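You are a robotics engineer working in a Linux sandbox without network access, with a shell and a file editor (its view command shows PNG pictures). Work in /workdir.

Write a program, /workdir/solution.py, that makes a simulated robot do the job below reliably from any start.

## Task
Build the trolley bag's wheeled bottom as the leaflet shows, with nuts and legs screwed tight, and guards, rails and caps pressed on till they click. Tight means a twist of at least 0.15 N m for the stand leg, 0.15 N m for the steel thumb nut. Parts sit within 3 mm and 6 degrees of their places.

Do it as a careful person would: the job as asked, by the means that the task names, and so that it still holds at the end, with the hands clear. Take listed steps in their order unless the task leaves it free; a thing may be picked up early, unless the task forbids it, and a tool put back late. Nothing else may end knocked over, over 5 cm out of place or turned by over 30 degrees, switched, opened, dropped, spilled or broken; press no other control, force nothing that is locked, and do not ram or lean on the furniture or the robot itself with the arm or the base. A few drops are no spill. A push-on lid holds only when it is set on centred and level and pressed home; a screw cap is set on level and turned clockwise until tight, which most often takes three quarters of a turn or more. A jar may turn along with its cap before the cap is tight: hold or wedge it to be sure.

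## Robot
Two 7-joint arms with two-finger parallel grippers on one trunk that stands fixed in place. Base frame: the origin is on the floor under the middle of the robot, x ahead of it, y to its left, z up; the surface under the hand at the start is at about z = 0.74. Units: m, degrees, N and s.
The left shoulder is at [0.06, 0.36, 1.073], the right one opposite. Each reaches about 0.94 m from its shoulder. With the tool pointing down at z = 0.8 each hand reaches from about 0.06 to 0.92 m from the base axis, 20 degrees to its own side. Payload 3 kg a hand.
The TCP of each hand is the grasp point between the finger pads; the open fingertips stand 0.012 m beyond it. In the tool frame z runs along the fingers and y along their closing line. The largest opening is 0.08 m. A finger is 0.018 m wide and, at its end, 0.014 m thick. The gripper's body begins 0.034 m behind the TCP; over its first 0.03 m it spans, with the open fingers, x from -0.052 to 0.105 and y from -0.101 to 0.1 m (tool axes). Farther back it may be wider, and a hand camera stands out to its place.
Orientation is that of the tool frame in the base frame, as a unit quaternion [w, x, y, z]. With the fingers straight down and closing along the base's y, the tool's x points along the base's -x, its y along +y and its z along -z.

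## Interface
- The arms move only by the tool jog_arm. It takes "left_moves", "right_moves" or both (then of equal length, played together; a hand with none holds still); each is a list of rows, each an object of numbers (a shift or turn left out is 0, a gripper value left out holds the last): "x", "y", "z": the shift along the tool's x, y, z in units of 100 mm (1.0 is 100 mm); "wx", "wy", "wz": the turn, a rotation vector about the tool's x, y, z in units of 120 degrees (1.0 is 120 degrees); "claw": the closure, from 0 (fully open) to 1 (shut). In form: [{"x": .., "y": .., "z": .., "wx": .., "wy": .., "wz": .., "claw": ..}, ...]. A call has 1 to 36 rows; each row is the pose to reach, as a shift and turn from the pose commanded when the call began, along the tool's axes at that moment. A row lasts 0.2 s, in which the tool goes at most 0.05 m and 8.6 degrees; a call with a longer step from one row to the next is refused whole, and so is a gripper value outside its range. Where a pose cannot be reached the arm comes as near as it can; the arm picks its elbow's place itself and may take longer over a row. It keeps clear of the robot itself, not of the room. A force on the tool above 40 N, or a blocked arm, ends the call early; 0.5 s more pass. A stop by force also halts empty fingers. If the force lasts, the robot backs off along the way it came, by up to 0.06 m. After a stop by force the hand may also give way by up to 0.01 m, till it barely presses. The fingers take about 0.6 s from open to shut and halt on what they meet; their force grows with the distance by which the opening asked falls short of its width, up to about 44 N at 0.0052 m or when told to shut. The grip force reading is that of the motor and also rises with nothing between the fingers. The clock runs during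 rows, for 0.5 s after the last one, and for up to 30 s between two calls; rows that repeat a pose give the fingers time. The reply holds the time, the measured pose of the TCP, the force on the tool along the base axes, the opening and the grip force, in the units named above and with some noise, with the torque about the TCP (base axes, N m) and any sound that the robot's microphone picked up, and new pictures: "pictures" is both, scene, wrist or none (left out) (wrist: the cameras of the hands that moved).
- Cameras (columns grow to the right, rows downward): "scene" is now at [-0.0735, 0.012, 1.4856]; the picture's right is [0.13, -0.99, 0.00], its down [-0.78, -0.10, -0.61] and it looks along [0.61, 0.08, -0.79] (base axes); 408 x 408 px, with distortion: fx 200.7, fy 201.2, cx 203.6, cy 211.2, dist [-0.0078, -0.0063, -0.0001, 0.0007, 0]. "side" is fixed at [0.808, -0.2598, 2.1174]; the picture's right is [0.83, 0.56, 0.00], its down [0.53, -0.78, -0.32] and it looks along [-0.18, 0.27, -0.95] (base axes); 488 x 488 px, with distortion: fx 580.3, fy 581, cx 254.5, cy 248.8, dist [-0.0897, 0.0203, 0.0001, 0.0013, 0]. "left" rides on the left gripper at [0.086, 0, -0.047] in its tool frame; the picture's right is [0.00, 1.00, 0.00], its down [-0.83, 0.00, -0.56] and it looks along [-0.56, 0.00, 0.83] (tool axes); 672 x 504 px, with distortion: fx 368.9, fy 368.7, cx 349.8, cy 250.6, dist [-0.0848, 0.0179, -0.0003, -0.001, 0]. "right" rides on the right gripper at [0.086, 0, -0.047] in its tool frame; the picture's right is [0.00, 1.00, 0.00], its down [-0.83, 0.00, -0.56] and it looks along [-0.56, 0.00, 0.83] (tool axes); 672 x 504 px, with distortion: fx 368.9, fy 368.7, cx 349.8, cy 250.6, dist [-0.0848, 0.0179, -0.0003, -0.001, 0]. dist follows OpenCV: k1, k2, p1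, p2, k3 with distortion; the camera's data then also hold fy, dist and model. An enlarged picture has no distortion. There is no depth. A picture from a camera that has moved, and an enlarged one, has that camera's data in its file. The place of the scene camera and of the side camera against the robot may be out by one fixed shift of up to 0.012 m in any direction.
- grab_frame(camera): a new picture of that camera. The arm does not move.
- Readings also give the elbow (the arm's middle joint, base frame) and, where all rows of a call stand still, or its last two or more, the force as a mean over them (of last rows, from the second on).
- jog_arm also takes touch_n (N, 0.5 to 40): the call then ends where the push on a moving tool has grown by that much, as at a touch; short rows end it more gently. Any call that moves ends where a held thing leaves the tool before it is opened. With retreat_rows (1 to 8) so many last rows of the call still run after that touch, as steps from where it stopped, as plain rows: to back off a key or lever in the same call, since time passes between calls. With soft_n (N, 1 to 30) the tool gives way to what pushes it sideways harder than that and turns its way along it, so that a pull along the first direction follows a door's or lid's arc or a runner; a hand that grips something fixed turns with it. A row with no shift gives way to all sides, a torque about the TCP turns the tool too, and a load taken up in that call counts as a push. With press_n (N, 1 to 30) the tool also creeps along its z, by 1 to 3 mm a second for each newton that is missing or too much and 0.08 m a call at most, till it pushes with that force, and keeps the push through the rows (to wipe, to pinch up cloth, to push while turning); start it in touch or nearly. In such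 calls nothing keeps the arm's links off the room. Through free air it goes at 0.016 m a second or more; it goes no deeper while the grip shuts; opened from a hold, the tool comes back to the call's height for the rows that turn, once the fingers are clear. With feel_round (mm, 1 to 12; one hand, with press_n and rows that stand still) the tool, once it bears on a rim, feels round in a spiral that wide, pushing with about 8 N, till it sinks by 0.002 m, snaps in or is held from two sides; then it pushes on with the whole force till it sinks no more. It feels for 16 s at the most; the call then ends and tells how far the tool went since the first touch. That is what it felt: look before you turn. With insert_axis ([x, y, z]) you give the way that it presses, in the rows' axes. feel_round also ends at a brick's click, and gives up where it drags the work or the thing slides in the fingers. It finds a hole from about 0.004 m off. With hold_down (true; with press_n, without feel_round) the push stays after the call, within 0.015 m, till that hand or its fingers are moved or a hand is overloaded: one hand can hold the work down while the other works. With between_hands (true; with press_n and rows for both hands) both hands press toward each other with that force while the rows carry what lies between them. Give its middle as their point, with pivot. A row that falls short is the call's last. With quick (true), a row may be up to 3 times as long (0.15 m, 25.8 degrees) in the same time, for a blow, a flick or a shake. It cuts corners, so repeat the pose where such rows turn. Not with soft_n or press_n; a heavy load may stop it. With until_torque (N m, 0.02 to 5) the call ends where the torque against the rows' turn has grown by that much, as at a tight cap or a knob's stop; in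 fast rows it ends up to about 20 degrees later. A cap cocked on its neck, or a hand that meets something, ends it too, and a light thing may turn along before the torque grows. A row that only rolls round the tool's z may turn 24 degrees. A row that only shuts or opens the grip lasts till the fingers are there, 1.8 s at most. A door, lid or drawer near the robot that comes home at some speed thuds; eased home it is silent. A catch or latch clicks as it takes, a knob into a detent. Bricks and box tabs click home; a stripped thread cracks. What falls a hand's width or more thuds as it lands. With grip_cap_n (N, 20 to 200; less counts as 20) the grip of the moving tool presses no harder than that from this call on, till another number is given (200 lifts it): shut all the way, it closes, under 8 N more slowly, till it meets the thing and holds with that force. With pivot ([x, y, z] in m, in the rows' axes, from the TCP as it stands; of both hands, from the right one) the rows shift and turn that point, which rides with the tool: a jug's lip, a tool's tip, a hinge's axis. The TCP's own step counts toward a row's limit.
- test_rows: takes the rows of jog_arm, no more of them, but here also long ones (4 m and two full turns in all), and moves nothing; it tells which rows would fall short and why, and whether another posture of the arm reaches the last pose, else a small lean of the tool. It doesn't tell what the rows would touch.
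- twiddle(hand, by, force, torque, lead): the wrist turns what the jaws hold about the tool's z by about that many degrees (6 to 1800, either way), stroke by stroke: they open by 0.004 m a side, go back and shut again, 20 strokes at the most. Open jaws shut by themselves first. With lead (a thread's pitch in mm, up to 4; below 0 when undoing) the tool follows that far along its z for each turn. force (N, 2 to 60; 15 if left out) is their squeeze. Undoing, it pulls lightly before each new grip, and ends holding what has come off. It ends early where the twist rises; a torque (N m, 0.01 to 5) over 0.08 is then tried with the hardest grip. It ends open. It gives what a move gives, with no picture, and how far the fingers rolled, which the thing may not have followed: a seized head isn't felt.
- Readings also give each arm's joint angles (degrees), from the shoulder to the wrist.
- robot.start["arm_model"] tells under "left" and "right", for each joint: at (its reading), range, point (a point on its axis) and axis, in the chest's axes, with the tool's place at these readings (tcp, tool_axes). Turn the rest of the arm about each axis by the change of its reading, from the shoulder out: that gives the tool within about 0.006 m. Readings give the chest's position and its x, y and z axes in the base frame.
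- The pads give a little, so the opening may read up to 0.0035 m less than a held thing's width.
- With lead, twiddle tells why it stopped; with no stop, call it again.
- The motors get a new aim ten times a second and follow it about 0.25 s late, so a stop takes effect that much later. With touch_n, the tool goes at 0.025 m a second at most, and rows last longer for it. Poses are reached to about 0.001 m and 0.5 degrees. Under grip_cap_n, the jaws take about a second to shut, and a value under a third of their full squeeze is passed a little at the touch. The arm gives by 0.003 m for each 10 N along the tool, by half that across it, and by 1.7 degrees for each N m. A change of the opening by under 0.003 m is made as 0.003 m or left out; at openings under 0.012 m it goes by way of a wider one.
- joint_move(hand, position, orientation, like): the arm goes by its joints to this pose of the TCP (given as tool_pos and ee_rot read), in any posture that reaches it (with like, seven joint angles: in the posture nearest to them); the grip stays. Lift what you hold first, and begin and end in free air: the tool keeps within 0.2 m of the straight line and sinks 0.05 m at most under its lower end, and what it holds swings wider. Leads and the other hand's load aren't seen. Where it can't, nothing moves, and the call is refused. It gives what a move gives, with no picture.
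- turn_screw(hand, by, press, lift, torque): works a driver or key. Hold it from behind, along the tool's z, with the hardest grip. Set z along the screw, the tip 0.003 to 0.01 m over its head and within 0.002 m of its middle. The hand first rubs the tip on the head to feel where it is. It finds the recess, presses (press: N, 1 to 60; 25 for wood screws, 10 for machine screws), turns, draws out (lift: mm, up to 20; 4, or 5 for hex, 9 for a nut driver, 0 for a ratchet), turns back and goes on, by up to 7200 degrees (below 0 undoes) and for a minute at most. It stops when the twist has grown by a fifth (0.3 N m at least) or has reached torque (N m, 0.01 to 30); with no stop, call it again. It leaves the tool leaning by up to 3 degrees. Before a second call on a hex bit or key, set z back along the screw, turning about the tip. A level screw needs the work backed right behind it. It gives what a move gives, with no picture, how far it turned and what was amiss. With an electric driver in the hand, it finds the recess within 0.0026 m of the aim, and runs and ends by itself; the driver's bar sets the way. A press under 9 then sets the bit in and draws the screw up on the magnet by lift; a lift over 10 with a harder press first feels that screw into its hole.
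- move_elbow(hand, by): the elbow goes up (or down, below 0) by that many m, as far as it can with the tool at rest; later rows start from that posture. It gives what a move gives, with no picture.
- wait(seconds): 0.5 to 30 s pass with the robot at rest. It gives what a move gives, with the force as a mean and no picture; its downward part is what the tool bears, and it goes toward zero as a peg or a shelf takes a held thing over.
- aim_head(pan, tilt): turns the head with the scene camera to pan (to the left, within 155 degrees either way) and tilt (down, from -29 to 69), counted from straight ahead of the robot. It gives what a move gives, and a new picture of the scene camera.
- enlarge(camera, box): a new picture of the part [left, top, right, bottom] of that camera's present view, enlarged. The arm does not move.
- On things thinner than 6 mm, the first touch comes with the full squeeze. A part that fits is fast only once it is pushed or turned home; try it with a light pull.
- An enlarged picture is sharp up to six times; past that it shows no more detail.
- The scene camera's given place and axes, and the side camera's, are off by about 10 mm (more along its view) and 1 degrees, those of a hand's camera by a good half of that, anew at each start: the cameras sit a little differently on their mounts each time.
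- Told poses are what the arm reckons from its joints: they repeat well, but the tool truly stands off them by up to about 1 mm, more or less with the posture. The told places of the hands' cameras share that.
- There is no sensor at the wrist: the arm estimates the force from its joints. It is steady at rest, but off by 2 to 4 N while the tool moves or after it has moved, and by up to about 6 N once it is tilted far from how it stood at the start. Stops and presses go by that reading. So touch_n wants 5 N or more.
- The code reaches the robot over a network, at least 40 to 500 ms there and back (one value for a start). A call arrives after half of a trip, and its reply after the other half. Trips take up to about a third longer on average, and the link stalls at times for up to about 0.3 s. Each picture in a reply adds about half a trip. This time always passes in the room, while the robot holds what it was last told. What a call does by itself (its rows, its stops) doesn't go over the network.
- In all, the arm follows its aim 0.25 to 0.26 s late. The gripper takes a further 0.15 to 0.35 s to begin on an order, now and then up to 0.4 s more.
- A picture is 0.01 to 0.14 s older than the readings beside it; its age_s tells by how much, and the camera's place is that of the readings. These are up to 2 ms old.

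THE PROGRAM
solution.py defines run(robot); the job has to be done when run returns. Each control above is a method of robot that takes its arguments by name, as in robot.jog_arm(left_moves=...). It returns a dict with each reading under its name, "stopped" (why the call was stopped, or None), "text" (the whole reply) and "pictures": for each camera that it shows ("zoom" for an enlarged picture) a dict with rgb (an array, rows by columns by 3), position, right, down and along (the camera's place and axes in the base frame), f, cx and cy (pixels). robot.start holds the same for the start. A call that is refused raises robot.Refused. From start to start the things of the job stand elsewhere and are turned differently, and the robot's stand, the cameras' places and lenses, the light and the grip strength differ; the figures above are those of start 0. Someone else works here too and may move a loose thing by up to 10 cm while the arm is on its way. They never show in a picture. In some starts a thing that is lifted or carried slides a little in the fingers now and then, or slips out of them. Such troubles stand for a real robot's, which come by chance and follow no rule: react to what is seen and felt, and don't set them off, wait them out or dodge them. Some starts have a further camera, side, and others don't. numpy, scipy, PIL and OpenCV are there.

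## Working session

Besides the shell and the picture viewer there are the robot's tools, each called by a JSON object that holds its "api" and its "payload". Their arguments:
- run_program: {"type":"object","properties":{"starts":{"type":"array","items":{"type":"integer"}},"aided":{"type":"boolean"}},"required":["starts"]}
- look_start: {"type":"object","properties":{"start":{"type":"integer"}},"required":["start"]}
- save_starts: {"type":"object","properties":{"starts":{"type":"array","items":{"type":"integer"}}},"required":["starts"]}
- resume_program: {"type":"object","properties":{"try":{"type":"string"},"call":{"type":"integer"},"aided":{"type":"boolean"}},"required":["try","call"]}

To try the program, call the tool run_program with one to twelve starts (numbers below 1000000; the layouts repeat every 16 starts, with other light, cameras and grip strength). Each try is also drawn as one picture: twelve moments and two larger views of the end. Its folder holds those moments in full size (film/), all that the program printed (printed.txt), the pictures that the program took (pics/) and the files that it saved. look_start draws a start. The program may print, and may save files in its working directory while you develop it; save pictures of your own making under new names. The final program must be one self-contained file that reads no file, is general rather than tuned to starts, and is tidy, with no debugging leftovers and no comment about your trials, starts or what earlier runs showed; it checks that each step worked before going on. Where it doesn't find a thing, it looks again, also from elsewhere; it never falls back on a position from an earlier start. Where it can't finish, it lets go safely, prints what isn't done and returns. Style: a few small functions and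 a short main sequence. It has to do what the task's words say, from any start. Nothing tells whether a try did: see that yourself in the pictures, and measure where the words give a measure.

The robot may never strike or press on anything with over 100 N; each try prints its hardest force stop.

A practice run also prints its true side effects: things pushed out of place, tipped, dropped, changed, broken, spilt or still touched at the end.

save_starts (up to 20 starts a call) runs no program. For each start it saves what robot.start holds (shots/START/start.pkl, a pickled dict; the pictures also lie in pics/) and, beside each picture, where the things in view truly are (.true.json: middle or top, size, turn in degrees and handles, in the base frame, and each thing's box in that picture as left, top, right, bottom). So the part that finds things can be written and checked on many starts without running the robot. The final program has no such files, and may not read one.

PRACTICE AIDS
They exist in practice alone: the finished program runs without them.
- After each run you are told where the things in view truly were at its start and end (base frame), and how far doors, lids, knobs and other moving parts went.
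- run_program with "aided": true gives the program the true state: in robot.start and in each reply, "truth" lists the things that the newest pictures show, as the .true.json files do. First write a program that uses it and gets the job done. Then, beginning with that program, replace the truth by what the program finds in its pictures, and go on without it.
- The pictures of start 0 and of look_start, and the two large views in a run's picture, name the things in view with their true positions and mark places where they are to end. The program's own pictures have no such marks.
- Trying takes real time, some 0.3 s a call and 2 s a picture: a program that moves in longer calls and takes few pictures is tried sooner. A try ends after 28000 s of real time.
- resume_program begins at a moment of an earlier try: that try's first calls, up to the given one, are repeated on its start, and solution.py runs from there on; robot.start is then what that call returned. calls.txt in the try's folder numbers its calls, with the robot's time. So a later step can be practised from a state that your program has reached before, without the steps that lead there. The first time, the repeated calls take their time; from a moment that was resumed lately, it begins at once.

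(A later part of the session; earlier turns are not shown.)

{"api": "run_program", "payload": {"starts": [80,81,82,83,84,85,86,87,88,89,92,94]}}

```text
start 80: the program ran to its end; ended at 3888 s after 2262 calls; force stops 0; side effects: none; picture: runs/044_start80/film.png
truly, at the start (base frame, m): wheel cradle middle [0.665, 0.508, 0.772], turned -90.0 degrees; trolley wheel middle [0.69, 0.332, 0.776], turned 11.0 degrees; red leg collar middle [0.439, 0.572, 0.744], turned -5.0 degrees; wheel cradle middle [0.665, 0.42, 0.772], turned -90.0 degrees; trolley wheel middle [0.6, 0.332, 0.776], turned 11.0 degrees; red leg collar middle [0.415, 0.386, 0.752], turned -107.0 degrees; kick plate middle [0.695, -0.135, 0.758], turned -90.0 degrees; teal grab handle middle [0.519, -0.135, 0.762], turned -90.0 degrees; steel thumb nut middle [0.712, -0.265, 0.754], turned -11.0 degrees; steel thumb nut middle [0.426, -0.203, 0.754], turned -157.0 degrees; steel thumb nut middle [0.508, -0.315, 0.746], turned -44.0 degrees; steel thumb nut middle [0.424, -0.248, 0.754], turned -40.0 degrees; red wheel guard middle [0.532, 0.508, 0.752], turned -90.0 degrees; red wheel guard middle [0.532, 0.42, 0.752], turned -90.0 degrees; stand leg middle [0.521, 0.306, 0.762], turned -109.0 degrees; stand leg middle [0.447, 0.332, 0.774], turned 90.0 degrees
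truly, at the end (base frame, m): wheel cradle middle [0.617, 0.017, 0.792], turned -93.0 degrees; trolley wheel middle [0.618, 0.017, 0.802], turned 177.0 degrees; red leg collar middle [0.505, 0.022, 0.772], turned -115.0 degrees; wheel cradle middle [0.627, 0.233, 0.792], turned -92.0 degrees; trolley wheel middle [0.627, 0.234, 0.802], turned -2.0 degrees; red leg collar middle [0.515, 0.238, 0.772], turned -112.0 degrees; kick plate middle [0.647, 0.124, 0.77], turned -92.0 degrees; teal grab handle middle [0.528, 0.129, 0.782], turned -92.0 degrees; steel thumb nut middle [0.577, 0.235, 0.779], turned 8.0 degrees; steel thumb nut middle [0.568, 0.019, 0.779], turned -23.0 degrees; steel thumb nut middle [0.668, 0.015, 0.779], turned -112.0 degrees; steel thumb nut middle [0.677, 0.231, 0.779], turned -34.0 degrees; red wheel guard middle [0.617, 0.017, 0.814], turned -93.0 degrees; red wheel guard middle [0.627, 0.233, 0.814], turned -92.0 degrees; stand leg middle [0.514, 0.238, 0.803], turned 109.0 degrees; stand leg middle [0.505, 0.022, 0.803], turned 103.0 degrees
Trying again: the right arm was stopped on its way.
Trying again: the nut is not where it was seen.
Trying again: the nut is not where it was seen.
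Trying again: the right arm was stopped on its way.
Trying again: the nut is not where it was seen.
Trying again: the left arm was stopped on its way.

start 81: the program ran to its end; ended at 2965 s after 1598 calls; force stops 0; side effects: none; picture: runs/044_start81/film.png
truly, at the start (base frame, m): wheel cradle middle [0.732, 0.34, 0.772], turned -84.0 degrees; trolley wheel middle [0.74, 0.132, 0.776], turned 4.0 degrees; red leg collar middle [0.475, 0.349, 0.751], turned -12.0 degrees; wheel cradle middle [0.725, 0.23, 0.772], turned -179.0 degrees; trolley wheel middle [0.65, 0.132, 0.776], turned 4.0 degrees; red leg collar middle [0.487, 0.252, 0.752], turned 84.0 degrees; kick plate middle [0.745, -0.335, 0.758], turned -90.0 degrees; teal grab handle middle [0.564, -0.307, 0.762], turned 81.0 degrees; steel thumb nut middle [0.634, -0.475, 0.754], turned 58.0 degrees; steel thumb nut middle [0.477, -0.515, 0.746], turned -140.0 degrees; steel thumb nut middle [0.562, -0.45, 0.754], turned -70.0 degrees; steel thumb nut middle [0.507, -0.428, 0.754], turned -115.0 degrees; red wheel guard middle [0.55, 0.339, 0.752], turned 94.0 degrees; red wheel guard middle [0.615, 0.242, 0.752], turned -55.0 degrees; stand leg middle [0.567, 0.117, 0.762], turned -101.0 degrees; stand leg middle [0.497, 0.132, 0.774], turned 90.0 degrees
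truly, at the end (base frame, m): wheel cradle middle [0.674, -0.194, 0.792], turned -91.0 degrees; trolley wheel middle [0.675, 0.022, 0.802], turned 0.0 degrees; red leg collar middle [0.562, -0.193, 0.772], turned 14.0 degrees; wheel cradle middle [0.675, 0.023, 0.792], turned -90.0 degrees; trolley wheel middle [0.674, -0.193, 0.802], turned 179.0 degrees; red leg collar middle [0.563, 0.023, 0.772], turned 67.0 degrees; kick plate middle [0.701, -0.086, 0.77], turned -90.0 degrees; teal grab handle middle [0.58, -0.085, 0.782], turned 90.0 degrees; steel thumb nut middle [0.626, 0.023, 0.779], turned 90.0 degrees; steel thumb nut middle [0.726, 0.022, 0.779], turned -65.0 degrees; steel thumb nut middle [0.724, -0.194, 0.779], turned -63.0 degrees; steel thumb nut middle [0.624, -0.193, 0.779], turned -118.0 degrees; red wheel guard middle [0.674, -0.194, 0.814], turned 89.0 degrees; red wheel guard middle [0.675, 0.023, 0.814], turned -90.0 degrees; stand leg middle [0.563, 0.023, 0.803], turned 87.0 degrees; stand leg middle [0.561, -0.193, 0.803], turned 117.0 degrees

start 82: the program ran to its end; ended at 2522 s after 1555 calls; force stops 0; side effects: none; picture: runs/044_start82/film.png
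truly, at the start (base frame, m): wheel cradle middle [0.615, 0.408, 0.772], turned -90.0 degrees; trolley wheel middle [0.64, 0.232, 0.776], turned 8.0 degrees; red leg collar middle [0.421, 0.472, 0.744], turned -130.0 degrees; wheel cradle middle [0.615, 0.32, 0.772], turned -90.0 degrees; trolley wheel middle [0.55, 0.232, 0.776], turned 8.0 degrees; red leg collar middle [0.398, 0.373, 0.752], turned -150.0 degrees; kick plate middle [0.645, -0.235, 0.758], turned -90.0 degrees; teal grab handle middle [0.469, -0.235, 0.762], turned -90.0 degrees; steel thumb nut middle [0.377, -0.411, 0.746], turned 2.0 degrees; steel thumb nut middle [0.381, -0.275, 0.754], turned 153.0 degrees; steel thumb nut middle [0.508, -0.333, 0.754], turned 143.0 degrees; steel thumb nut middle [0.535, -0.415, 0.746], turned 50.0 degrees; red wheel guard middle [0.482, 0.408, 0.752], turned -90.0 degrees; red wheel guard middle [0.491, 0.324, 0.752], turned 115.0 degrees; stand leg middle [0.489, 0.218, 0.762], turned -42.0 degrees; stand leg middle [0.377, 0.268, 0.762], turned -136.0 degrees
truly, at the end (base frame, m): wheel cradle middle [0.579, 0.133, 0.792], turned -92.0 degrees; trolley wheel middle [0.572, -0.082, 0.802], turned -2.0 degrees; red leg collar middle [0.459, -0.079, 0.772], turned 108.0 degrees; wheel cradle middle [0.572, -0.083, 0.792], turned -92.0 degrees; trolley wheel middle [0.579, 0.134, 0.802], turned 178.0 degrees; red leg collar middle [0.466, 0.137, 0.772], turned 176.0 degrees; kick plate middle [0.6, 0.025, 0.77], turned -92.0 degrees; teal grab handle middle [0.481, 0.028, 0.782], turned -92.0 degrees; steel thumb nut middle [0.529, 0.134, 0.779], turned 79.0 degrees; steel thumb nut middle [0.622, -0.085, 0.779], turned 156.0 degrees; steel thumb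 nut middle [0.629, 0.131, 0.779], turned 149.0 degrees; steel thumb nut middle [0.522, -0.081, 0.779], turned 103.0 degrees; red wheel guard middle [0.579, 0.133, 0.814], turned -92.0 degrees; red wheel guard middle [0.572, -0.083, 0.814], turned 88.0 degrees; stand leg middle [0.466, 0.137, 0.803], turned 119.0 degrees; stand leg middle [0.459, -0.079, 0.803], turned -39.0 degrees

start 83: the program ran to its end; ended at 3048 s after 1522 calls; force stops 0; side effects: none; picture: runs/044_start83/film.png
truly, at the start (base frame, m): wheel cradle middle [0.688, 0.45, 0.772], turned -6.0 degrees; trolley wheel middle [0.74, 0.232, 0.776], turned 2.0 degrees; red leg collar middle [0.479, 0.485, 0.744], turned 162.0 degrees; wheel cradle middle [0.805, 0.339, 0.77], turned -26.0 degrees; trolley wheel middle [0.65, 0.232, 0.776], turned 2.0 degrees; red leg collar middle [0.476, 0.349, 0.752], turned -58.0 degrees; kick plate middle [0.745, -0.235, 0.758], turned -90.0 degrees; teal grab handle middle [0.569, -0.235, 0.762], turned -90.0 degrees; steel thumb nut middle [0.476, -0.402, 0.746], turned 44.0 degrees; steel thumb nut middle [0.702, -0.346, 0.754], turned -142.0 degrees; steel thumb nut middle [0.472, -0.305, 0.754], turned -74.0 degrees; steel thumb nut middle [0.555, -0.367, 0.754], turned -39.0 degrees; red wheel guard middle [0.582, 0.408, 0.752], turned -90.0 degrees; red wheel guard middle [0.588, 0.329, 0.752], turned 92.0 degrees; stand leg middle [0.677, 0.302, 0.762], turned 52.0 degrees; stand leg middle [0.472, 0.289, 0.762], turned 87.0 degrees
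truly, at the end (base frame, m): wheel cradle middle [0.666, -0.089, 0.792], turned -94.0 degrees; trolley wheel middle [0.666, -0.089, 0.802], turned 176.0 degrees; red leg collar middle [0.554, -0.083, 0.772], turned 82.0 degrees; wheel cradle middle [0.681, 0.125, 0.792], turned -94.0 degrees; trolley wheel middle [0.68, 0.124, 0.802], turned -4.0 degrees; red leg collar middle [0.568, 0.132, 0.772], turned -32.0 degrees; kick plate middle [0.699, 0.016, 0.77], turned -94.0 degrees; teal grab handle middle [0.579, 0.023, 0.782], turned -94.0 degrees; steel thumb nut middle [0.616, -0.087, 0.779], turned -49.0 degrees; steel thumb nut middle [0.631, 0.129, 0.779], turned -154.0 degrees; steel thumb nut middle [0.731, 0.122, 0.779], turned -24.0 degrees; steel thumb nut middle [0.716, -0.094, 0.779], turned -27.0 degrees; red wheel guard middle [0.666, -0.089, 0.814], turned -94.0 degrees; red wheel guard middle [0.681, 0.125, 0.814], turned 86.0 degrees; stand leg middle [0.553, -0.082, 0.803], turned -33.0 degrees; stand leg middle [0.568, 0.133, 0.803], turned 63.0 degrees

start 84: the program ran to its end; ended at 3855 s after 1884 calls; force stops 0; side effects: none; picture: runs/044_start84/film.png
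truly, at the start (base frame, m): wheel cradle middle [0.715, 0.308, 0.772], turned -90.0 degrees; trolley wheel middle [0.74, 0.132, 0.776], turned 8.0 degrees; red leg collar middle [0.492, 0.356, 0.749], turned -11.0 degrees; wheel cradle middle [0.715, 0.22, 0.772], turned -90.0 degrees; trolley wheel middle [0.65, 0.132, 0.776], turned 8.0 degrees; red leg collar middle [0.467, 0.271, 0.752], turned -117.0 degrees; kick plate middle [0.745, -0.335, 0.758], turned -90.0 degrees; teal grab handle middle [0.567, -0.358, 0.762], turned -113.0 degrees; steel thumb nut middle [0.723, -0.495, 0.75], turned 128.0 degrees; steel thumb nut middle [0.463, -0.486, 0.752], turned -108.0 degrees; steel thumb nut middle [0.604, -0.459, 0.754], turned 106.0 degrees; steel thumb nut middle [0.548, -0.509, 0.746], turned 137.0 degrees; red wheel guard middle [0.594, 0.309, 0.752], turned 28.0 degrees; red wheel guard middle [0.582, 0.22, 0.752], turned -90.0 degrees; stand leg middle [0.553, 0.092, 0.761], turned -77.0 degrees; stand leg middle [0.464, 0.17, 0.761], turned 79.0 degrees
truly, at the end (base frame, m): wheel cradle middle [0.68, 0.027, 0.792], turned -92.0 degrees; trolley wheel middle [0.672, -0.189, 0.802], turned 177.0 degrees; red leg collar middle [0.56, -0.185, 0.772], turned 17.0 degrees; wheel cradle middle [0.673, -0.189, 0.792], turned -93.0 degrees; trolley wheel middle [0.68, 0.027, 0.802], turned 178.0 degrees; red leg collar middle [0.568, 0.031, 0.772], turned -138.0 degrees; kick plate middle [0.702, -0.082, 0.77], turned -92.0 degrees; teal grab handle middle [0.581, -0.078, 0.782], turned -92.0 degrees; steel thumb nut middle [0.723, -0.191, 0.779], turned 122.0 degrees; steel thumb nut middle [0.623, -0.187, 0.779], turned -140.0 degrees; steel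 thumb nut middle [0.63, 0.029, 0.779], turned 105.0 degrees; steel thumb nut middle [0.73, 0.025, 0.779], turned -144.0 degrees; red wheel guard middle [0.673, -0.189, 0.814], turned 87.0 degrees; red wheel guard middle [0.68, 0.027, 0.814], turned -91.0 degrees; stand leg middle [0.567, 0.031, 0.803], turned 92.0 degrees; stand leg middle [0.56, -0.185, 0.803], turned 171.0 degrees
Trying again: the right arm was stopped on its way.
Trying again: the guard has slipped in the fingers.

start 85: the program ran to its end; ended at 2736 s after 1476 calls; force stops 0; side effects: none; picture: runs/044_start85/film.png
truly, at the start (base frame, m): wheel cradle middle [0.731, 0.535, 0.772], turned -100.0 degrees; trolley wheel middle [0.69, 0.332, 0.776], turned 3.0 degrees; red leg collar middle [0.402, 0.514, 0.749], turned -21.0 degrees; wheel cradle middle [0.721, 0.429, 0.772], turned -93.0 degrees; trolley wheel middle [0.6, 0.332, 0.776], turned 3.0 degrees; red leg collar middle [0.407, 0.399, 0.751], turned 54.0 degrees; kick plate middle [0.695, -0.135, 0.758], turned -90.0 degrees; teal grab handle middle [0.519, -0.135, 0.762], turned -90.0 degrees; steel thumb nut middle [0.549, -0.319, 0.746], turned -107.0 degrees; steel thumb nut middle [0.588, -0.262, 0.754], turned -160.0 degrees; steel thumb nut middle [0.448, -0.211, 0.754], turned 56.0 degrees; steel thumb nut middle [0.49, -0.32, 0.746], turned 96.0 degrees; red wheel guard middle [0.532, 0.508, 0.752], turned -90.0 degrees; red wheel guard middle [0.532, 0.42, 0.752], turned -90.0 degrees; stand leg middle [0.609, 0.443, 0.762], turned 121.0 degrees; stand leg middle [0.43, 0.33, 0.762], turned 172.0 degrees
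truly, at the end (base frame, m): wheel cradle middle [0.633, 0.219, 0.792], turned -99.0 degrees; trolley wheel middle [0.634, 0.219, 0.802], turned 171.0 degrees; red leg collar middle [0.521, 0.236, 0.772], turned -77.0 degrees; wheel cradle middle [0.601, 0.006, 0.792], turned -99.0 degrees; trolley wheel middle [0.602, 0.005, 0.802], turned 171.0 degrees; red leg collar middle [0.49, 0.023, 0.772], turned 12.0 degrees; kick plate middle [0.643, 0.109, 0.77], turned -98.0 degrees; teal grab handle middle [0.524, 0.127, 0.782], turned -99.0 degrees; steel thumb nut middle [0.584, 0.227, 0.779], turned -164.0 degrees; steel thumb nut middle [0.683, 0.212, 0.779], turned -80.0 degrees; steel thumb nut middle [0.553, 0.013, 0.779], turned 25.0 degrees; red wheel guard middle [0.601, 0.006, 0.814], turned -99.0 degrees; red wheel guard middle [0.633, 0.219, 0.814], turned -99.0 degrees; stand leg middle [0.49, 0.022, 0.803], turned -5.0 degrees; stand leg middle [0.522, 0.236, 0.803], turned 26.0 degrees; skid rail middle [0.625, 0.112, 0.779], turned 81.0 degrees

start 86: the program ran to its end; ended at 3963 s after 1964 calls; force stops 0; side effects: none; picture: runs/044_start86/film.png
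truly, at the start (base frame, m): wheel cradle middle [0.815, 0.508, 0.772], turned -90.0 degrees; trolley wheel middle [0.84, 0.332, 0.776], turned 2.0 degrees; red leg collar middle [0.567, 0.479, 0.752], turned 1.0 degrees; wheel cradle middle [0.885, 0.436, 0.772], turned -97.0 degrees; trolley wheel middle [0.75, 0.332, 0.776], turned 3.0 degrees; red leg collar middle [0.581, 0.583, 0.744], turned -133.0 degrees; kick plate middle [0.845, -0.135, 0.758], turned -90.0 degrees; teal grab handle middle [0.669, -0.135, 0.762], turned -90.0 degrees; steel thumb nut middle [0.85, -0.291, 0.752], turned -178.0 degrees; steel thumb nut middle [0.661, -0.318, 0.746], turned 97.0 degrees; steel thumb nut middle [0.572, -0.268, 0.754], turned 28.0 degrees; steel thumb nut middle [0.629, -0.255, 0.754], turned 90.0 degrees; red wheel guard middle [0.689, 0.531, 0.752], turned 22.0 degrees; red wheel guard middle [0.682, 0.42, 0.752], turned -90.0 degrees; stand leg middle [0.757, 0.427, 0.762], turned -72.0 degrees; stand leg middle [0.616, 0.342, 0.762], turned -55.0 degrees
truly, at the end (base frame, m): wheel cradle middle [0.767, 0.228, 0.792], turned -90.0 degrees; trolley wheel middle [0.766, 0.01, 0.802], turned 180.0 degrees; red leg collar middle [0.652, 0.012, 0.772], turned -43.0 degrees; wheel cradle middle [0.766, 0.012, 0.792], turned -90.0 degrees; trolley wheel middle [0.768, 0.227, 0.802], turned 180.0 degrees; kick plate middle [0.79, 0.12, 0.77], turned 90.0 degrees; teal grab handle middle [0.671, 0.12, 0.782], turned -90.0 degrees; steel thumb nut middle [0.715, 0.012, 0.779], turned -150.0 degrees; steel thumb nut middle [0.716, 0.228, 0.779], turned 104.0 degrees; steel thumb nut middle [0.816, 0.228, 0.779], turned 85.0 degrees; steel thumb nut middle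 [0.815, 0.012, 0.779], turned 86.0 degrees; red wheel guard middle [0.766, 0.012, 0.814], turned 90.0 degrees; red wheel guard middle [0.767, 0.228, 0.814], turned -90.0 degrees; stand leg middle [0.653, 0.229, 0.803], turned -47.0 degrees; stand leg middle [0.652, 0.013, 0.803], turned -56.0 degrees; skid rail middle [0.809, 0.12, 0.779], turned -90.0 degrees
Trying again: the left arm was stopped on its way.
Trying again: the rail is not where it was seen.
Trying again: the right arm was stopped on its way.
Trying again: the wheel has slipped in the fingers.

start 87: the program ran to its end; ended at 3194 s after 1798 calls; force stops 0; side effects: none; picture: runs/044_start87/film.png
truly, at the start (base frame, m): wheel cradle middle [0.715, 0.508, 0.772], turned -90.0 degrees; trolley wheel middle [0.74, 0.332, 0.776], turned 7.0 degrees; red leg collar middle [0.471, 0.452, 0.752], turned 170.0 degrees; wheel cradle middle [0.715, 0.42, 0.772], turned -90.0 degrees; trolley wheel middle [0.65, 0.332, 0.776], turned 7.0 degrees; red leg collar middle [0.46, 0.584, 0.744], turned 168.0 degrees; kick plate middle [0.745, -0.135, 0.758], turned -90.0 degrees; teal grab handle middle [0.569, -0.135, 0.762], turned -90.0 degrees; steel thumb nut middle [0.482, -0.221, 0.754], turned -110.0 degrees; steel thumb nut middle [0.76, -0.289, 0.752], turned 28.0 degrees; steel thumb nut middle [0.553, -0.315, 0.746], turned 62.0 degrees; steel thumb nut middle [0.608, -0.319, 0.746], turned 158.0 degrees; red wheel guard middle [0.582, 0.508, 0.752], turned -90.0 degrees; red wheel guard middle [0.582, 0.42, 0.752], turned -90.0 degrees; stand leg middle [0.566, 0.356, 0.762], turned 0.0 degrees; stand leg middle [0.502, 0.394, 0.762], turned -9.0 degrees
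truly, at the end (base frame, m): wheel cradle middle [0.689, 0.219, 0.792], turned -97.0 degrees; trolley wheel middle [0.661, 0.004, 0.802], turned -7.0 degrees; red leg collar middle [0.577, 0.233, 0.772], turned 160.0 degrees; wheel cradle middle [0.662, 0.005, 0.792], turned -97.0 degrees; trolley wheel middle [0.688, 0.219, 0.802], turned -7.0 degrees; red leg collar middle [0.551, 0.019, 0.772], turned 101.0 degrees; kick plate middle [0.7, 0.109, 0.77], turned -97.0 degrees; teal grab handle middle [0.581, 0.125, 0.782], turned -97.0 degrees; steel thumb nut middle [0.739, 0.213, 0.779], turned -27.0 degrees; steel thumb nut middle [0.613, 0.011, 0.779], turned 79.0 degrees; steel thumb nut middle [0.712, -0.001, 0.779], turned -1.0 degrees; steel thumb nut middle [0.639, 0.226, 0.779], turned -180.0 degrees; red wheel guard middle [0.662, 0.005, 0.814], turned -97.0 degrees; red wheel guard middle [0.689, 0.219, 0.814], turned -97.0 degrees; stand leg middle [0.577, 0.233, 0.803], turned 106.0 degrees; stand leg middle [0.55, 0.019, 0.803], turned 138.0 degrees
Trying again: the right arm was stopped on its way.
Trying again: the right arm was stopped on its way.
Trying again: the wheel has slipped in the fingers.
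Trying again: the guard has slipped in the fingers.
Trying again: the left arm was stopped on its way.

start 88: the program ran to its end; ended at 2684 s after 1682 calls; force stops 0; side effects: none; picture: runs/044_start88/film.png
truly, at the start (base frame, m): wheel cradle middle [0.753, 0.502, 0.772], turned 136.0 degrees; trolley wheel middle [0.74, 0.282, 0.776], turned 7.0 degrees; red leg collar middle [0.509, 0.363, 0.752], turned -105.0 degrees; wheel cradle middle [0.715, 0.37, 0.772], turned -90.0 degrees; trolley wheel middle [0.65, 0.282, 0.776], turned 7.0 degrees; red leg collar middle [0.52, 0.533, 0.744], turned -147.0 degrees; kick plate middle [0.745, -0.185, 0.758], turned -90.0 degrees; teal grab handle middle [0.569, -0.185, 0.762], turned -90.0 degrees; steel thumb nut middle [0.719, -0.359, 0.746], turned -140.0 degrees; steel thumb nut middle [0.475, -0.279, 0.754], turned -117.0 degrees; steel thumb nut middle [0.651, -0.36, 0.746], turned 16.0 degrees; steel thumb nut middle [0.729, -0.296, 0.754], turned 94.0 degrees; red wheel guard middle [0.582, 0.458, 0.752], turned -90.0 degrees; red wheel guard middle [0.582, 0.37, 0.752], turned -90.0 degrees; stand leg middle [0.553, 0.307, 0.762], turned -59.0 degrees; stand leg middle [0.485, 0.292, 0.762], turned -70.0 degrees
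truly, at the end (base frame, m): wheel cradle middle [0.669, -0.04, 0.792], turned 90.0 degrees; trolley wheel middle [0.668, -0.041, 0.802], turned 0.0 degrees; red leg collar middle [0.558, 0.176, 0.772], turned -119.0 degrees; wheel cradle middle [0.67, 0.175, 0.792], turned -90.0 degrees; trolley wheel middle [0.669, 0.174, 0.802], turned 0.0 degrees; red leg collar middle [0.555, -0.04, 0.772], turned 147.0 degrees; kick plate middle [0.695, 0.067, 0.77], turned -90.0 degrees; teal grab handle middle [0.574, 0.068, 0.782], turned -91.0 degrees; steel thumb nut middle [0.72, 0.175, 0.779], turned -130.0 degrees; steel thumb nut middle [0.719, -0.041, 0.779], turned -105.0 degrees; steel thumb nut middle [0.62, 0.176, 0.779], turned -49.0 degrees; steel thumb nut middle [0.619, -0.04, 0.779], turned 93.0 degrees; red wheel guard middle [0.669, -0.04, 0.814], turned -90.0 degrees; red wheel guard middle [0.67, 0.175, 0.814], turned -90.0 degrees; stand leg middle [0.557, 0.176, 0.803], turned 112.0 degrees; stand leg middle [0.556, -0.04, 0.803], turned 77.0 degrees
Trying again: the left arm was stopped on its way.

start 89: the program ran to its end; ended at 3154 s after 1875 calls; force stops 0; side effects: none; picture: runs/044_start89/film.png
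truly, at the start (base frame, m): wheel cradle middle [0.626, 0.449, 0.772], turned 77.0 degrees; trolley wheel middle [0.59, 0.282, 0.776], turned 9.0 degrees; red leg collar middle [0.31, 0.481, 0.752], turned -145.0 degrees; wheel cradle middle [0.565, 0.37, 0.772], turned -90.0 degrees; trolley wheel middle [0.5, 0.282, 0.776], turned 9.0 degrees; red leg collar middle [0.305, 0.336, 0.75], turned -41.0 degrees; kick plate middle [0.595, -0.185, 0.758], turned -90.0 degrees; teal grab handle middle [0.419, -0.185, 0.762], turned -90.0 degrees; steel thumb nut middle [0.388, -0.366, 0.746], turned 117.0 degrees; steel thumb nut middle [0.556, -0.331, 0.754], turned -85.0 degrees; steel thumb nut middle [0.49, -0.364, 0.746], turned -99.0 degrees; steel thumb nut middle [0.618, -0.305, 0.754], turned 173.0 degrees; red wheel guard middle [0.432, 0.458, 0.752], turned -90.0 degrees; red wheel guard middle [0.432, 0.37, 0.752], turned -90.0 degrees; stand leg middle [0.423, 0.296, 0.762], turned 135.0 degrees; stand leg middle [0.368, 0.276, 0.762], turned -85.0 degrees
truly, at the end (base frame, m): wheel cradle middle [0.518, 0.179, 0.792], turned 90.0 degrees; trolley wheel middle [0.517, 0.179, 0.802], turned 0.0 degrees; red leg collar middle [0.406, 0.177, 0.772], turned 154.0 degrees; wheel cradle middle [0.521, -0.036, 0.792], turned -89.0 degrees; trolley wheel middle [0.522, -0.036, 0.802], turned 1.0 degrees; red leg collar middle [0.409, -0.038, 0.772], turned -66.0 degrees; kick plate middle [0.546, 0.072, 0.77], turned -89.0 degrees; teal grab handle middle [0.425, 0.07, 0.782], turned -90.0 degrees; steel thumb nut middle [0.468, 0.179, 0.779], turned -174.0 degrees; steel thumb nut middle [0.572, -0.036, 0.779], turned -96.0 degrees; steel thumb nut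 middle [0.568, 0.18, 0.779], turned -82.0 degrees; steel thumb nut middle [0.472, -0.037, 0.779], turned -174.0 degrees; red wheel guard middle [0.521, -0.036, 0.814], turned -89.0 degrees; red wheel guard middle [0.518, 0.179, 0.814], turned -89.0 degrees; stand leg middle [0.405, 0.178, 0.803], turned 171.0 degrees; stand leg middle [0.409, -0.038, 0.803], turned 109.0 degrees
Trying again: the right arm was stopped on its way.
Trying again: the nut is not where it was seen.
Trying again: the right arm was stopped on its way.
Trying again: the fingers do not get down to the part.
Trying again: the left arm was stopped on its way.

start 92: the program ran to its end; ended at 3736 s after 2186 calls; force stops 0; side effects: none; picture: runs/044_start92/film.png
truly, at the start (base frame, m): wheel cradle middle [0.743, 0.442, 0.772], turned -36.0 degrees; trolley wheel middle [0.74, 0.232, 0.776], turned 4.0 degrees; red leg collar middle [0.46, 0.448, 0.75], turned -88.0 degrees; wheel cradle middle [0.715, 0.32, 0.772], turned -90.0 degrees; trolley wheel middle [0.65, 0.232, 0.776], turned 4.0 degrees; red leg collar middle [0.493, 0.32, 0.752], turned -90.0 degrees; kick plate middle [0.745, -0.235, 0.758], turned -90.0 degrees; teal grab handle middle [0.569, -0.235, 0.762], turned -90.0 degrees; steel thumb nut middle [0.47, -0.412, 0.746], turned 12.0 degrees; steel thumb nut middle [0.639, -0.423, 0.746], turned -3.0 degrees; steel thumb nut middle [0.574, -0.417, 0.746], turned -9.0 degrees; steel thumb nut middle [0.738, -0.419, 0.746], turned 63.0 degrees; red wheel guard middle [0.582, 0.408, 0.752], turned -90.0 degrees; red wheel guard middle [0.582, 0.32, 0.752], turned -90.0 degrees; stand leg middle [0.579, 0.25, 0.762], turned -58.0 degrees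; stand leg middle [0.475, 0.27, 0.762], turned 141.0 degrees
truly, at the end (base frame, m): wheel cradle middle [0.667, -0.089, 0.792], turned -91.0 degrees; trolley wheel middle [0.668, -0.089, 0.802], turned 179.0 degrees; red leg collar middle [0.557, 0.128, 0.772], turned -50.0 degrees; wheel cradle middle [0.67, 0.127, 0.792], turned -91.0 degrees; trolley wheel middle [0.669, 0.127, 0.802], turned -1.0 degrees; red leg collar middle [0.554, -0.088, 0.772], turned -137.0 degrees; kick plate middle [0.693, 0.018, 0.77], turned -91.0 degrees; teal grab handle middle [0.573, 0.019, 0.782], turned -91.0 degrees; steel thumb nut middle [0.617, -0.089, 0.779], turned 29.0 degrees; steel thumb nut middle [0.719, 0.126, 0.779], turned 105.0 degrees; steel thumb nut middle [0.717, -0.09, 0.779], turned -74.0 degrees; steel thumb nut middle [0.619, 0.127, 0.779], turned 136.0 degrees; red wheel guard middle [0.67, 0.127, 0.814], turned -91.0 degrees; red wheel guard middle [0.667, -0.089, 0.814], turned -90.0 degrees; stand leg middle [0.556, 0.127, 0.803], turned 110.0 degrees; stand leg middle [0.554, -0.089, 0.803], turned -30.0 degrees
Trying again: the right arm was stopped on its way.
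Trying again: the right arm was stopped on its way.
Trying again: the fingers do not get down to the part.
Trying again: the nut does not go down to its place.
Trying again: the nut is not where it was seen.
Trying again: the nut is not where it was seen.

start 94: the program ran to its end; ended at 2876 s after 1864 calls; force stops 0; side effects: none; picture: runs/044_start94/film.png
truly, at the start (base frame, m): wheel cradle middle [0.702, 0.334, 0.771], turned -47.0 degrees; trolley wheel middle [0.64, 0.132, 0.776], turned 6.0 degrees; red leg collar middle [0.358, 0.284, 0.751], turned 117.0 degrees; wheel cradle middle [0.615, 0.22, 0.772], turned -90.0 degrees; trolley wheel middle [0.55, 0.132, 0.776], turned 6.0 degrees; red leg collar middle [0.393, 0.22, 0.752], turned -90.0 degrees; kick plate middle [0.645, -0.335, 0.758], turned -90.0 degrees; teal grab handle middle [0.427, -0.369, 0.762], turned -133.0 degrees; steel thumb nut middle [0.615, -0.505, 0.746], turned -92.0 degrees; steel thumb nut middle [0.663, -0.468, 0.754], turned 147.0 degrees; steel thumb nut middle [0.497, -0.49, 0.752], turned -113.0 degrees; steel thumb nut middle [0.379, -0.459, 0.754], turned 157.0 degrees; red wheel guard middle [0.449, 0.335, 0.752], turned -136.0 degrees; red wheel guard middle [0.482, 0.22, 0.752], turned -90.0 degrees; stand leg middle [0.381, 0.106, 0.762], turned 170.0 degrees; stand leg middle [0.372, 0.373, 0.754], turned 7.0 degrees
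truly, at the end (base frame, m): wheel cradle middle [0.564, -0.188, 0.792], turned -91.0 degrees; trolley wheel middle [0.563, -0.188, 0.802], turned -1.0 degrees; red leg collar middle [0.451, -0.188, 0.772], turned 74.0 degrees; wheel cradle middle [0.565, 0.028, 0.792], turned -91.0 degrees; trolley wheel middle [0.565, 0.027, 0.802], turned -1.0 degrees; red leg collar middle [0.453, 0.028, 0.772], turned -79.0 degrees; kick plate middle [0.589, -0.081, 0.77], turned -91.0 degrees; teal grab handle middle [0.469, -0.079, 0.782], turned -90.0 degrees; steel thumb nut middle [0.615, 0.027, 0.779], turned 11.0 degrees; steel thumb nut middle [0.515, 0.028, 0.779], turned -33.0 degrees; steel thumb nut middle [0.513, -0.188, 0.779], turned 33.0 degrees; steel thumb nut middle [0.613, -0.189, 0.779], turned 167.0 degrees; red wheel guard middle [0.564, -0.188, 0.814], turned -91.0 degrees; red wheel guard middle [0.565, 0.028, 0.814], turned -91.0 degrees; stand leg middle [0.45, -0.188, 0.803], turned 139.0 degrees; stand leg middle [0.452, 0.028, 0.803], turned 133.0 degrees
Trying again: no nut is to be seen.
```

```bash
cd /workdir && ls runs | tail -15 && grep -E "GIVING" runs/044_*/log.txt; ls runs/044_80* ; grep -E "^(tight|loose)" runs/044_*/log.txt | cut -c1-150 | head -100
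```

```text
041_start65
042_start54
043_start102
044_start80
044_start81
044_start82
044_start83
044_start84
044_start85
044_start86
044_start87
044_start88
044_start89
044_start92
044_start94
runs/044_start80/log.txt:loose nut 0.0 0 0 0.1 1/48 2/48 16/48 3/48 11/48 3/48 7/48 9/48 -9/48 -8/48 2/48 8/48 -1/48 2/48 5/48 -3/48 7/48 10/48 -7/48 
runs/044_start80/log.txt:loose nut 0.13 0 0 0.1 -5/44 4/44 9/44 22/41 -10/41 -6/41 -11/41 5/41 -25/41 -15/41 1/41 17/41 -4/41 -22/41 -24/41 -0/41 1/41
runs/044_start80/log.txt:tight nut 0.18 1 0 0.1 28/44 27/48 28/48
runs/044_start80/log.txt:tight nut 0.57 0 0 0.3 23/44 11/48 19/48 -1/44 8/44 6/44 -7/41 16/41 37/41 45/41
runs/044_start80/log.txt:tight nut 0.19 1 0 0.1 19/44 7/48 29/48
runs/044_start80/log.txt:loose nut 0.0 0 0 0.1 2/44 18/44 17/44 10/44 10/44 -13/44 -4/44 4/44 8/44 -2/44 9/44 6/44 7/44 2/44 20/44
runs/044_start80/log.txt:tight nut 0.42 0 0 0.1 19/48 15/44 11/44 13/41 -8/41 4/37 28/37 40/41
runs/044_start80/log.txt:tight nut 0.48 1 0 0.1 4/48 20/44 6/44 -3/44 1/41 -1/37 13/37 28/41 38/41
runs/044_start80/log.txt:loose nut -0.11 0 0 -0.1 12/44 5/44 0/44 -5/44 2/44 9/44 13/44 13/44 17/44 -1/44 -10/44 12/44 5/44 12/44 10/44 7/44 9/44 23/4
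runs/044_start80/log.txt:tight nut 0.22 0 0 0.0 62/44 20/44
runs/044_start80/log.txt:tight nut 0.13 1 0 0.1 21/44 25/44 37/44 22/48 21/48
runs/044_start80/log.txt:tight nut 0.16 1 0 0.1 28/44 32/44 22/44 36/48 28/48
runs/044_start80/log.txt:loose nut 0.01 0 0 -0.1 16/48 10/48 -6/48 8/48 9/48 12/48 22/48 10/48 24/48 12/48 2/48 7/48 13/48 0/48 14/48
runs/044_start80/log.txt:tight nut 0.38 0 0 -0.0 18/41 12/41 5/37 18/37 47/37 38/41
runs/044_start80/log.txt:tight nut 0.45 1 0 0.2 20/44 -3/44 -25/41 -1/41 26/37 30/41 39/41
runs/044_start80/log.txt:loose leg 0.0 0 0 0.2 6/55 -5/55 1/55 -7/55 12/55 8/55 1/55 2/55 17/55 9/55 11/55 17/55 12/55 12/55 18/55 12/55 15/55 1/55 -5
runs/044_start80/log.txt:tight leg 0.36 0 0 0.1 10/55 1/55 5/55 15/55 28/55 23/55 22/55 39/55 32/55
runs/044_start80/log.txt:tight leg 0.33 0 0 -0.0 29/55 45/55
runs/044_start80/log.txt:tight leg 0.33 0 0 -0.1 7/55 12/55 7/55 -2/55 5/55 18/55 21/55 -2/55 -7/55 -5/55 8/55 16/55 3/55 18/55 25/55 5/55 -6/55 -0/55
runs/044_start80/log.txt:tight leg 0.44 0 0 -0.0 35/55 50/55
runs/044_start81/log.txt:tight nut 0.4 0 0 0.6 10/41 14/41 7/41 1/41 -4/41 -5/41 13/41 16/41 7/41 8/41 2/41 -5/39 6/37 6/37 16/37 13/37 17/37 23/37 32
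runs/044_start81/log.txt:tight nut 0.42 0 0 0.4 31/46 26/46 10/46 2/44 4/41 1/37 17/37 37/37 39/37
runs/044_start81/log.txt:loose nut -0.02 0 0 -0.0 7/37 7/37 -6/37 -4/37 8/37 9/37 15/37 18/37 18/37 20/37 24/37 21/37 10/37 2/37 -4/37
runs/044_start81/log.txt:loose nut -0.01 0 0 0.0 0/37 -4/37 -7/37 -10/37 3/37 10/37 15/37 17/37 26/37 12/37 13/37 18/37 14/37 10/37 9/37
runs/044_start81/log.txt:loose nut 0.05 0 0 -0.0 -1/46 -4/46 -12/46 -8/46 -2/46 -4/46 -2/46 -4/46 -4/46 2/46 2/46 3/46 13/46 8/46 11/46
runs/044_start81/log.txt:tight nut 0.4 0 0 0.1 36/41 9/39 17/37 31/37 41/37
runs/044_start81/log.txt:tight nut 0.46 0 0 0.0 19/44 5/39 -3/37 29/37 37/37
runs/044_start81/log.txt:loose nut 0.03 0 0 -0.0 2/37 2/37 11/37 -1/37 -4/37 -0/37 10/37 7/37 6/37 -2/37 -13/37 -4/37 3/37 -1/37 -1/37 -1/37 -1/37 -6/
runs/044_start81/log.txt:tight nut 0.36 1 1 1.6 6/46 10/46 7/44 -6/41 2/39 2/37 26/37 33/37 29/39 30/41
runs/044_start81/log.txt:loose nut 0.03 0 0 -0.1 -12/41 -4/41 -1/41 3/41 -2/41 -6/41 2/41 2/41 -5/41 -9/41 4/41 -3/41 -2/41 5/41 4/41
runs/044_start81/log.txt:loose nut 0.01 0 0 -0.1 10/41 1/41 1/41 -1/41 -3/41 5/41 13/41 13/41 11/41 9/41 2/41 1/41 -2/41 -6/41 -5/41
runs/044_start81/log.txt:tight nut 0.54 0 0 0.1 33/46 30/46 21/46 12/46 -5/44 -5/39 -8/37 14/37 41/37 50/39
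runs/044_start81/log.txt:tight nut 0.34 0 0 -0.0 39/46 17/46 25/46 20/46 20/44 12/41 5/37 24/37 53/37
runs/044_start81/log.txt:loose leg 0.01 0 0 0.2 -2/54 -8/54 -6/54 -3/54 -6/54 0/54 -4/54 -10/54 0/54 2/54 3/54 -2/54 -8/54 1/54 3/54 -9/54 -15/54 -15/
runs/044_start81/log.txt:tight leg 0.47 1 0 0.1 24/54 34/54 31/54 24/52 41/54 44/54
runs/044_start81/log.txt:tight leg 0.64 0 0 0.5 45/54 55/52
runs/044_start81/log.txt:loose leg 0.08 0 0 0.2 17/58 27/58 11/58 2/58 13/58 -1/58 15/58 9/58 11/58 6/58 14/58 -8/58 6/58 -6/58 4/58 1/58 16/58 4/58 1
runs/044_start81/log.txt:loose leg 0.09 0 0 0.3 14/54 2/54 11/54 9/54 -8/54 12/54 16/54 3/54 11/54 2/54 -2/54 7/54 1/54 1/54 19/54 -8/54 2/54 14/54 16
runs/044_start81/log.txt:tight leg 0.41 0 0 0.2 22/56 22/56 30/56 33/54 48/54
runs/044_start81/log.txt:tight leg 0.62 0 0 0.3 52/52 64/52
runs/044_start82/log.txt:loose nut 0.09 0 0 0.1 -3/41 -13/41 -10/41 2/41 -7/41 -3/41 6/41 -8/41 -1/41 -11/41 -10/41 -0/41 -5/41 -5/41 -6/41
runs/044_start82/log.txt:loose nut 0.05 0 0 0.3 1/44 -4/44 -2/44 -3/44 2/44 10/44 -5/44 -3/44 -3/44 1/44 -0/44 -0/44 1/44 1/44 -5/44
runs/044_start82/log.txt:tight nut 0.53 0 0 0.1 25/46 -4/46 10/46 13/44 10/41 -1/38 -7/38 20/38 47/38
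runs/044_start82/log.txt:tight nut 0.43 0 0 0.0 32/46 41/46
runs/044_start82/log.txt:loose nut 0.07 0 0 0.0 -7/44 -5/44 -2/44 17/44 4/44 9/44 5/44 -5/44 4/44 5/44 11/44 3/44 -12/44 -1/44 -12/44 5/44 -5/44 -1/44
runs/044_start82/log.txt:tight nut 0.5 0 0 0.2 24/46 15/44 9/44 -1/44 -9/38 -5/38 19/38 52/38
runs/044_start82/log.txt:tight nut 0.5 0 0 0.6 27/46 12/46 12/44 16/44 7/41 -3/38 17/38 38/38 52/38
runs/044_start82/log.txt:loose nut -0.02 0 0 0.1 12/38 16/38 2/38 12/38 9/38 -6/38 -5/38 -9/38 2/38 6/38 -0/38 -7/38 2/38 2/38 4/38
runs/044_start82/log.txt:loose nut -0.04 0 0 -0.0 -0/38 2/38 9/38 -2/38 9/38 5/38 -4/38 -7/38 -11/38 13/38 14/38 22/38 13/38 -0/38 4/38
runs/044_start82/log.txt:tight nut 0.56 0 0 0.1 12/44 -3/44 -9/41 -3/38 13/38 46/38 74/38
runs/044_start82/log.txt:tight nut 0.46 0 0 0.1 8/44 10/44 14/41 -6/38 22/38 40/38 42/38
runs/044_start82/log.txt:loose nut 0.0 0 0 0.0 4/41 3/41 11/41 13/41 24/41 10/41 -0/41 6/41 5/41 8/41 17/41 2/41 17/41 16/41 11/41
runs/044_start82/log.txt:loose nut 0.01 0 0 0.1 8/46 11/46 11/46 11/46 6/46 18/46 10/46 16/46 11/46 7/46 13/46 -4/46 5/46 -0/46 14/46
runs/044_start82/log.txt:loose nut 0.01 0 0 0.0 -1/46 2/46 1/46 -4/46 11/46 20/46 19/46 -0/46 7/46 -5/46 8/46 4/46 20/46 -1/46 13/46
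runs/044_start82/log.txt:tight nut 0.42 0 0 0.0 38/44 26/44 20/41 -2/38 13/38 33/38 61/38
runs/044_start82/log.txt:tight nut 0.37 0 0 0.2 43/46 21/44 9/44 12/38 9/38 20/38 53/38
runs/044_start82/log.txt:tight leg 0.42 0 0 0.1 54/55 48/55
runs/044_start82/log.txt:tight leg 0.5 0 0 0.1 51/55 45/55
runs/044_start82/log.txt:loose leg -0.01 0 0 -0.0 -0/55 4/55 1/55 3/55 5/55 1/55 -0/55 9/55 2/55 2/55 -2/55 -1/55 5/55 6/55 1/55 6/55 12/55 10/55 5/55
runs/044_start82/log.txt:tight leg 0.34 0 0 0.1 34/55 36/55
runs/044_start82/log.txt:tight leg 0.58 0 0 0.1 50/55 56/52
runs/044_start83/log.txt:loose nut 0.01 0 0 -0.1 11/41 12/38 2/38 15/38 10/38 4/38 5/38 9/38 8/38 8/38 4/38 0/38 9/38 0/38 2/38
runs/044_start83/log.txt:loose nut -0.06 0 0 0.2 8/38 1/38 6/38 7/38 14/38 -6/38 3/38 -6/38 9/38 -1/38 -1/38 7/38 5/38 0/38 5/38
runs/044_start83/log.txt:tight nut 0.29 0 0 0.4 43/38 35/41
runs/044_start83/log.txt:tight nut 0.32 0 0 0.3 37/38 41/41
runs/044_start83/log.txt:loose nut 0.07 0 0 -0.0 0/44 5/44 8/44 3/44 0/44 16/44 11/44 10/44 -5/44 -1/44 3/44 -1/44 -6/44 -14/44 -15/44 -8/44 3/44 6/44
runs/044_start83/log.txt:tight nut 0.34 0 0 0.0 46/38 36/41
runs/044_start83/log.txt:tight nut 0.25 1 0 0.1 26/38 37/41 22/44
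runs/044_start83/log.txt:loose nut 0.19 0 0 -0.1 12/44 20/44 28/44 14/44 15/44 18/44 12/44 8/44 4/44 14/44 12/44 2/44 4/44 -4/44 1/44 2/44 -12/44 1/44
runs/044_start83/log.txt:loose nut 0.19 0 0 -0.1 18/38 24/38 30/38 36/38 36/38
runs/044_start83/log.txt:tight nut 0.21 1 0 0.1 14/46 22/44 6/44 -4/41 -2/38 26/38 32/38 30/41 30/44
runs/044_start83/log.txt:tight nut 0.38 0 0 0.4 6/46 22/44 4/44 2/41 6/38 20/38 40/38 50/41
runs/044_start83/log.txt:loose nut 0.07 0 0 -0.1 3/44 8/44 16/44 5/44 16/44 9/41 3/41 -11/38 -16/38 -3/38 -2/38 0/38 13/38 9/38 14/38 14/38 -1/38 -2/3
runs/044_start83/log.txt:tight nut 0.49 0 0 0.1 21/38 40/38 44/41
runs/044_start83/log.txt:tight nut 0.4 0 0 0.2 11/38 26/38 52/41
runs/044_start83/log.txt:loose leg 0.01 0 0 0.0 14/55 20/55 16/55 21/55 11/55 20/55 16/55 12/55 11/55 16/55 21/55 15/55 12/55 15/55 22/55 17/55 6/55 1
runs/044_start83/log.txt:tight leg 0.33 0 0 -0.1 11/55 11/55 20/55 19/55 11/55 23/55 27/55 28/55 50/55
runs/044_start83/log.txt:tight leg 0.26 0 0 0.0 48/55 33/55
runs/044_start83/log.txt:loose leg -0.01 0 0 -0.1 6/58 4/58 12/58 11/58 6/58 19/58 3/58 1/58 3/58 11/58 7/58 14/58 6/58 8/58 10/58 5/58 0/58 6/58 1/58
runs/044_start83/log.txt:tight leg 0.31 0 0 0.1 20/55 20/55 45/55 37/55
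runs/044_start83/log.txt:tight leg 0.41 0 0 0.1 26/55 49/55
runs/044_start84/log.txt:loose nut 0.09 0 0 0.2 6/46 5/46 4/46 -6/46 4/46 -3/46 -5/46 0/46 -9/46 -13/46 -15/46 -10/46 -4/46 -4/46 3/46
runs/044_start84/log.txt:loose nut -0.02 0 0 0.1 -12/44 -17/44 -7/44 -5/44 -5/44 -5/44 -8/44 6/44 8/44 8/44 -2/44 -1/44 -13/44 -4/41 -10/38
runs/044_start84/log.txt:tight nut 0.24 0 0 0.2 -8/46 4/46 10/46 14/46 27/46 27/46 32/46 16/46 16/46 1/46 12/46 -7/44 -14/41 -20/38 10/38
runs/044_start84/log.txt:tight nut 0.26 1 0 0.1 -6/41 -7/38 14/38 21/38 31/38 26/41 10/41
runs/044_start84/log.txt:loose nut 0.01 0 0 0.0 -3/44 -2/44 -3/44 1/44 14/44 16/44 -0/44 3/44 9/44 13/44 8/44 7/41 -4/38 -7/38 -3/38 -10/38 -16/38 -3/
runs/044_start84/log.txt:tight nut 0.24 1 0 0.1 36/44 26/46 34/46
runs/044_start84/log.txt:tight nut 0.29 0 0 0.0 30/41 43/44
runs/044_start84/log.txt:loose nut 0.02 0 0 -0.3 0/38 3/38 -1/38 5/38 10/38 15/38 8/38 1/38 -5/38 -4/38 -14/38 4/38 2/38 -5/38 -11/38
runs/044_start84/log.txt:loose nut 0.0 0 0 -0.3 -9/38 -14/38 -9/38 -8/38 -11/38 -11/38 -1/38 -9/38 -15/38 3/38 -8/38 -17/38 -19/38 -6/38 -18/38
runs/044_start84/log.txt:tight nut 0.22 1 0 -0.0 3/38 8/38 15/38 20/38 30/38 33/41 8/44
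runs/044_start84/log.txt:tight nut 0.18 1 0 -0.0 2/44 -19/41 -18/38 -1/38 9/38 22/41 19/44 20/44
runs/044_start84/log.txt:loose nut 0.03 0 0 0.0 6/44 7/44 14/44 13/44 5/44 12/44 6/41 12/41 10/41 15/41 22/41 17/41 14/41 11/41 13/41
runs/044_start84/log.txt:tight nut 0.26 0 0 0.0 29/46 23/46 15/44 4/41 16/38 32/38 33/38 46/38
runs/044_start84/log.txt:tight nut 0.28 0 0 0.1 25/46 25/46 17/46 16/44 -2/44 4/41 21/38 44/38 52/38
runs/044_start84/log.txt:loose leg -0.03 0 0 0.3 14/55 10/55 8/55 6/55 1/55 1/55 -8/55 -6/55 5/55 10/55 17/55 17/55 13/55 17/55 24/55 6/55 6/55 6/55 -
runs/044_start84/log.txt:loose leg 0.02 0 0 0.2 20/55 17/55 11/55 6/55 -3/55 -3/55 7/55 11/55 14/55 11/55 6/55 -1/55 -1/55 -8/55 -1/55 -0/55 1/55 -0/5
runs/044_start84/log.txt:loose leg 0.13 0 0 0.2 8/55 14/55 14/55 2/55 3/55 8/55 -0/55 5/55 3/55 7/55 6/55 -6/55 1/55 6/55 -5/55 -4/55 5/55 -2/55 -2/55
runs/044_start84/log.txt:tight leg 0.32 0 0 0.0 52/55 43/55
runs/044_start84/log.txt:tight leg 0.26 0 0 -0.0 38/55 44/55ls: cannot access 'runs/044_80*': No such file or directory
```

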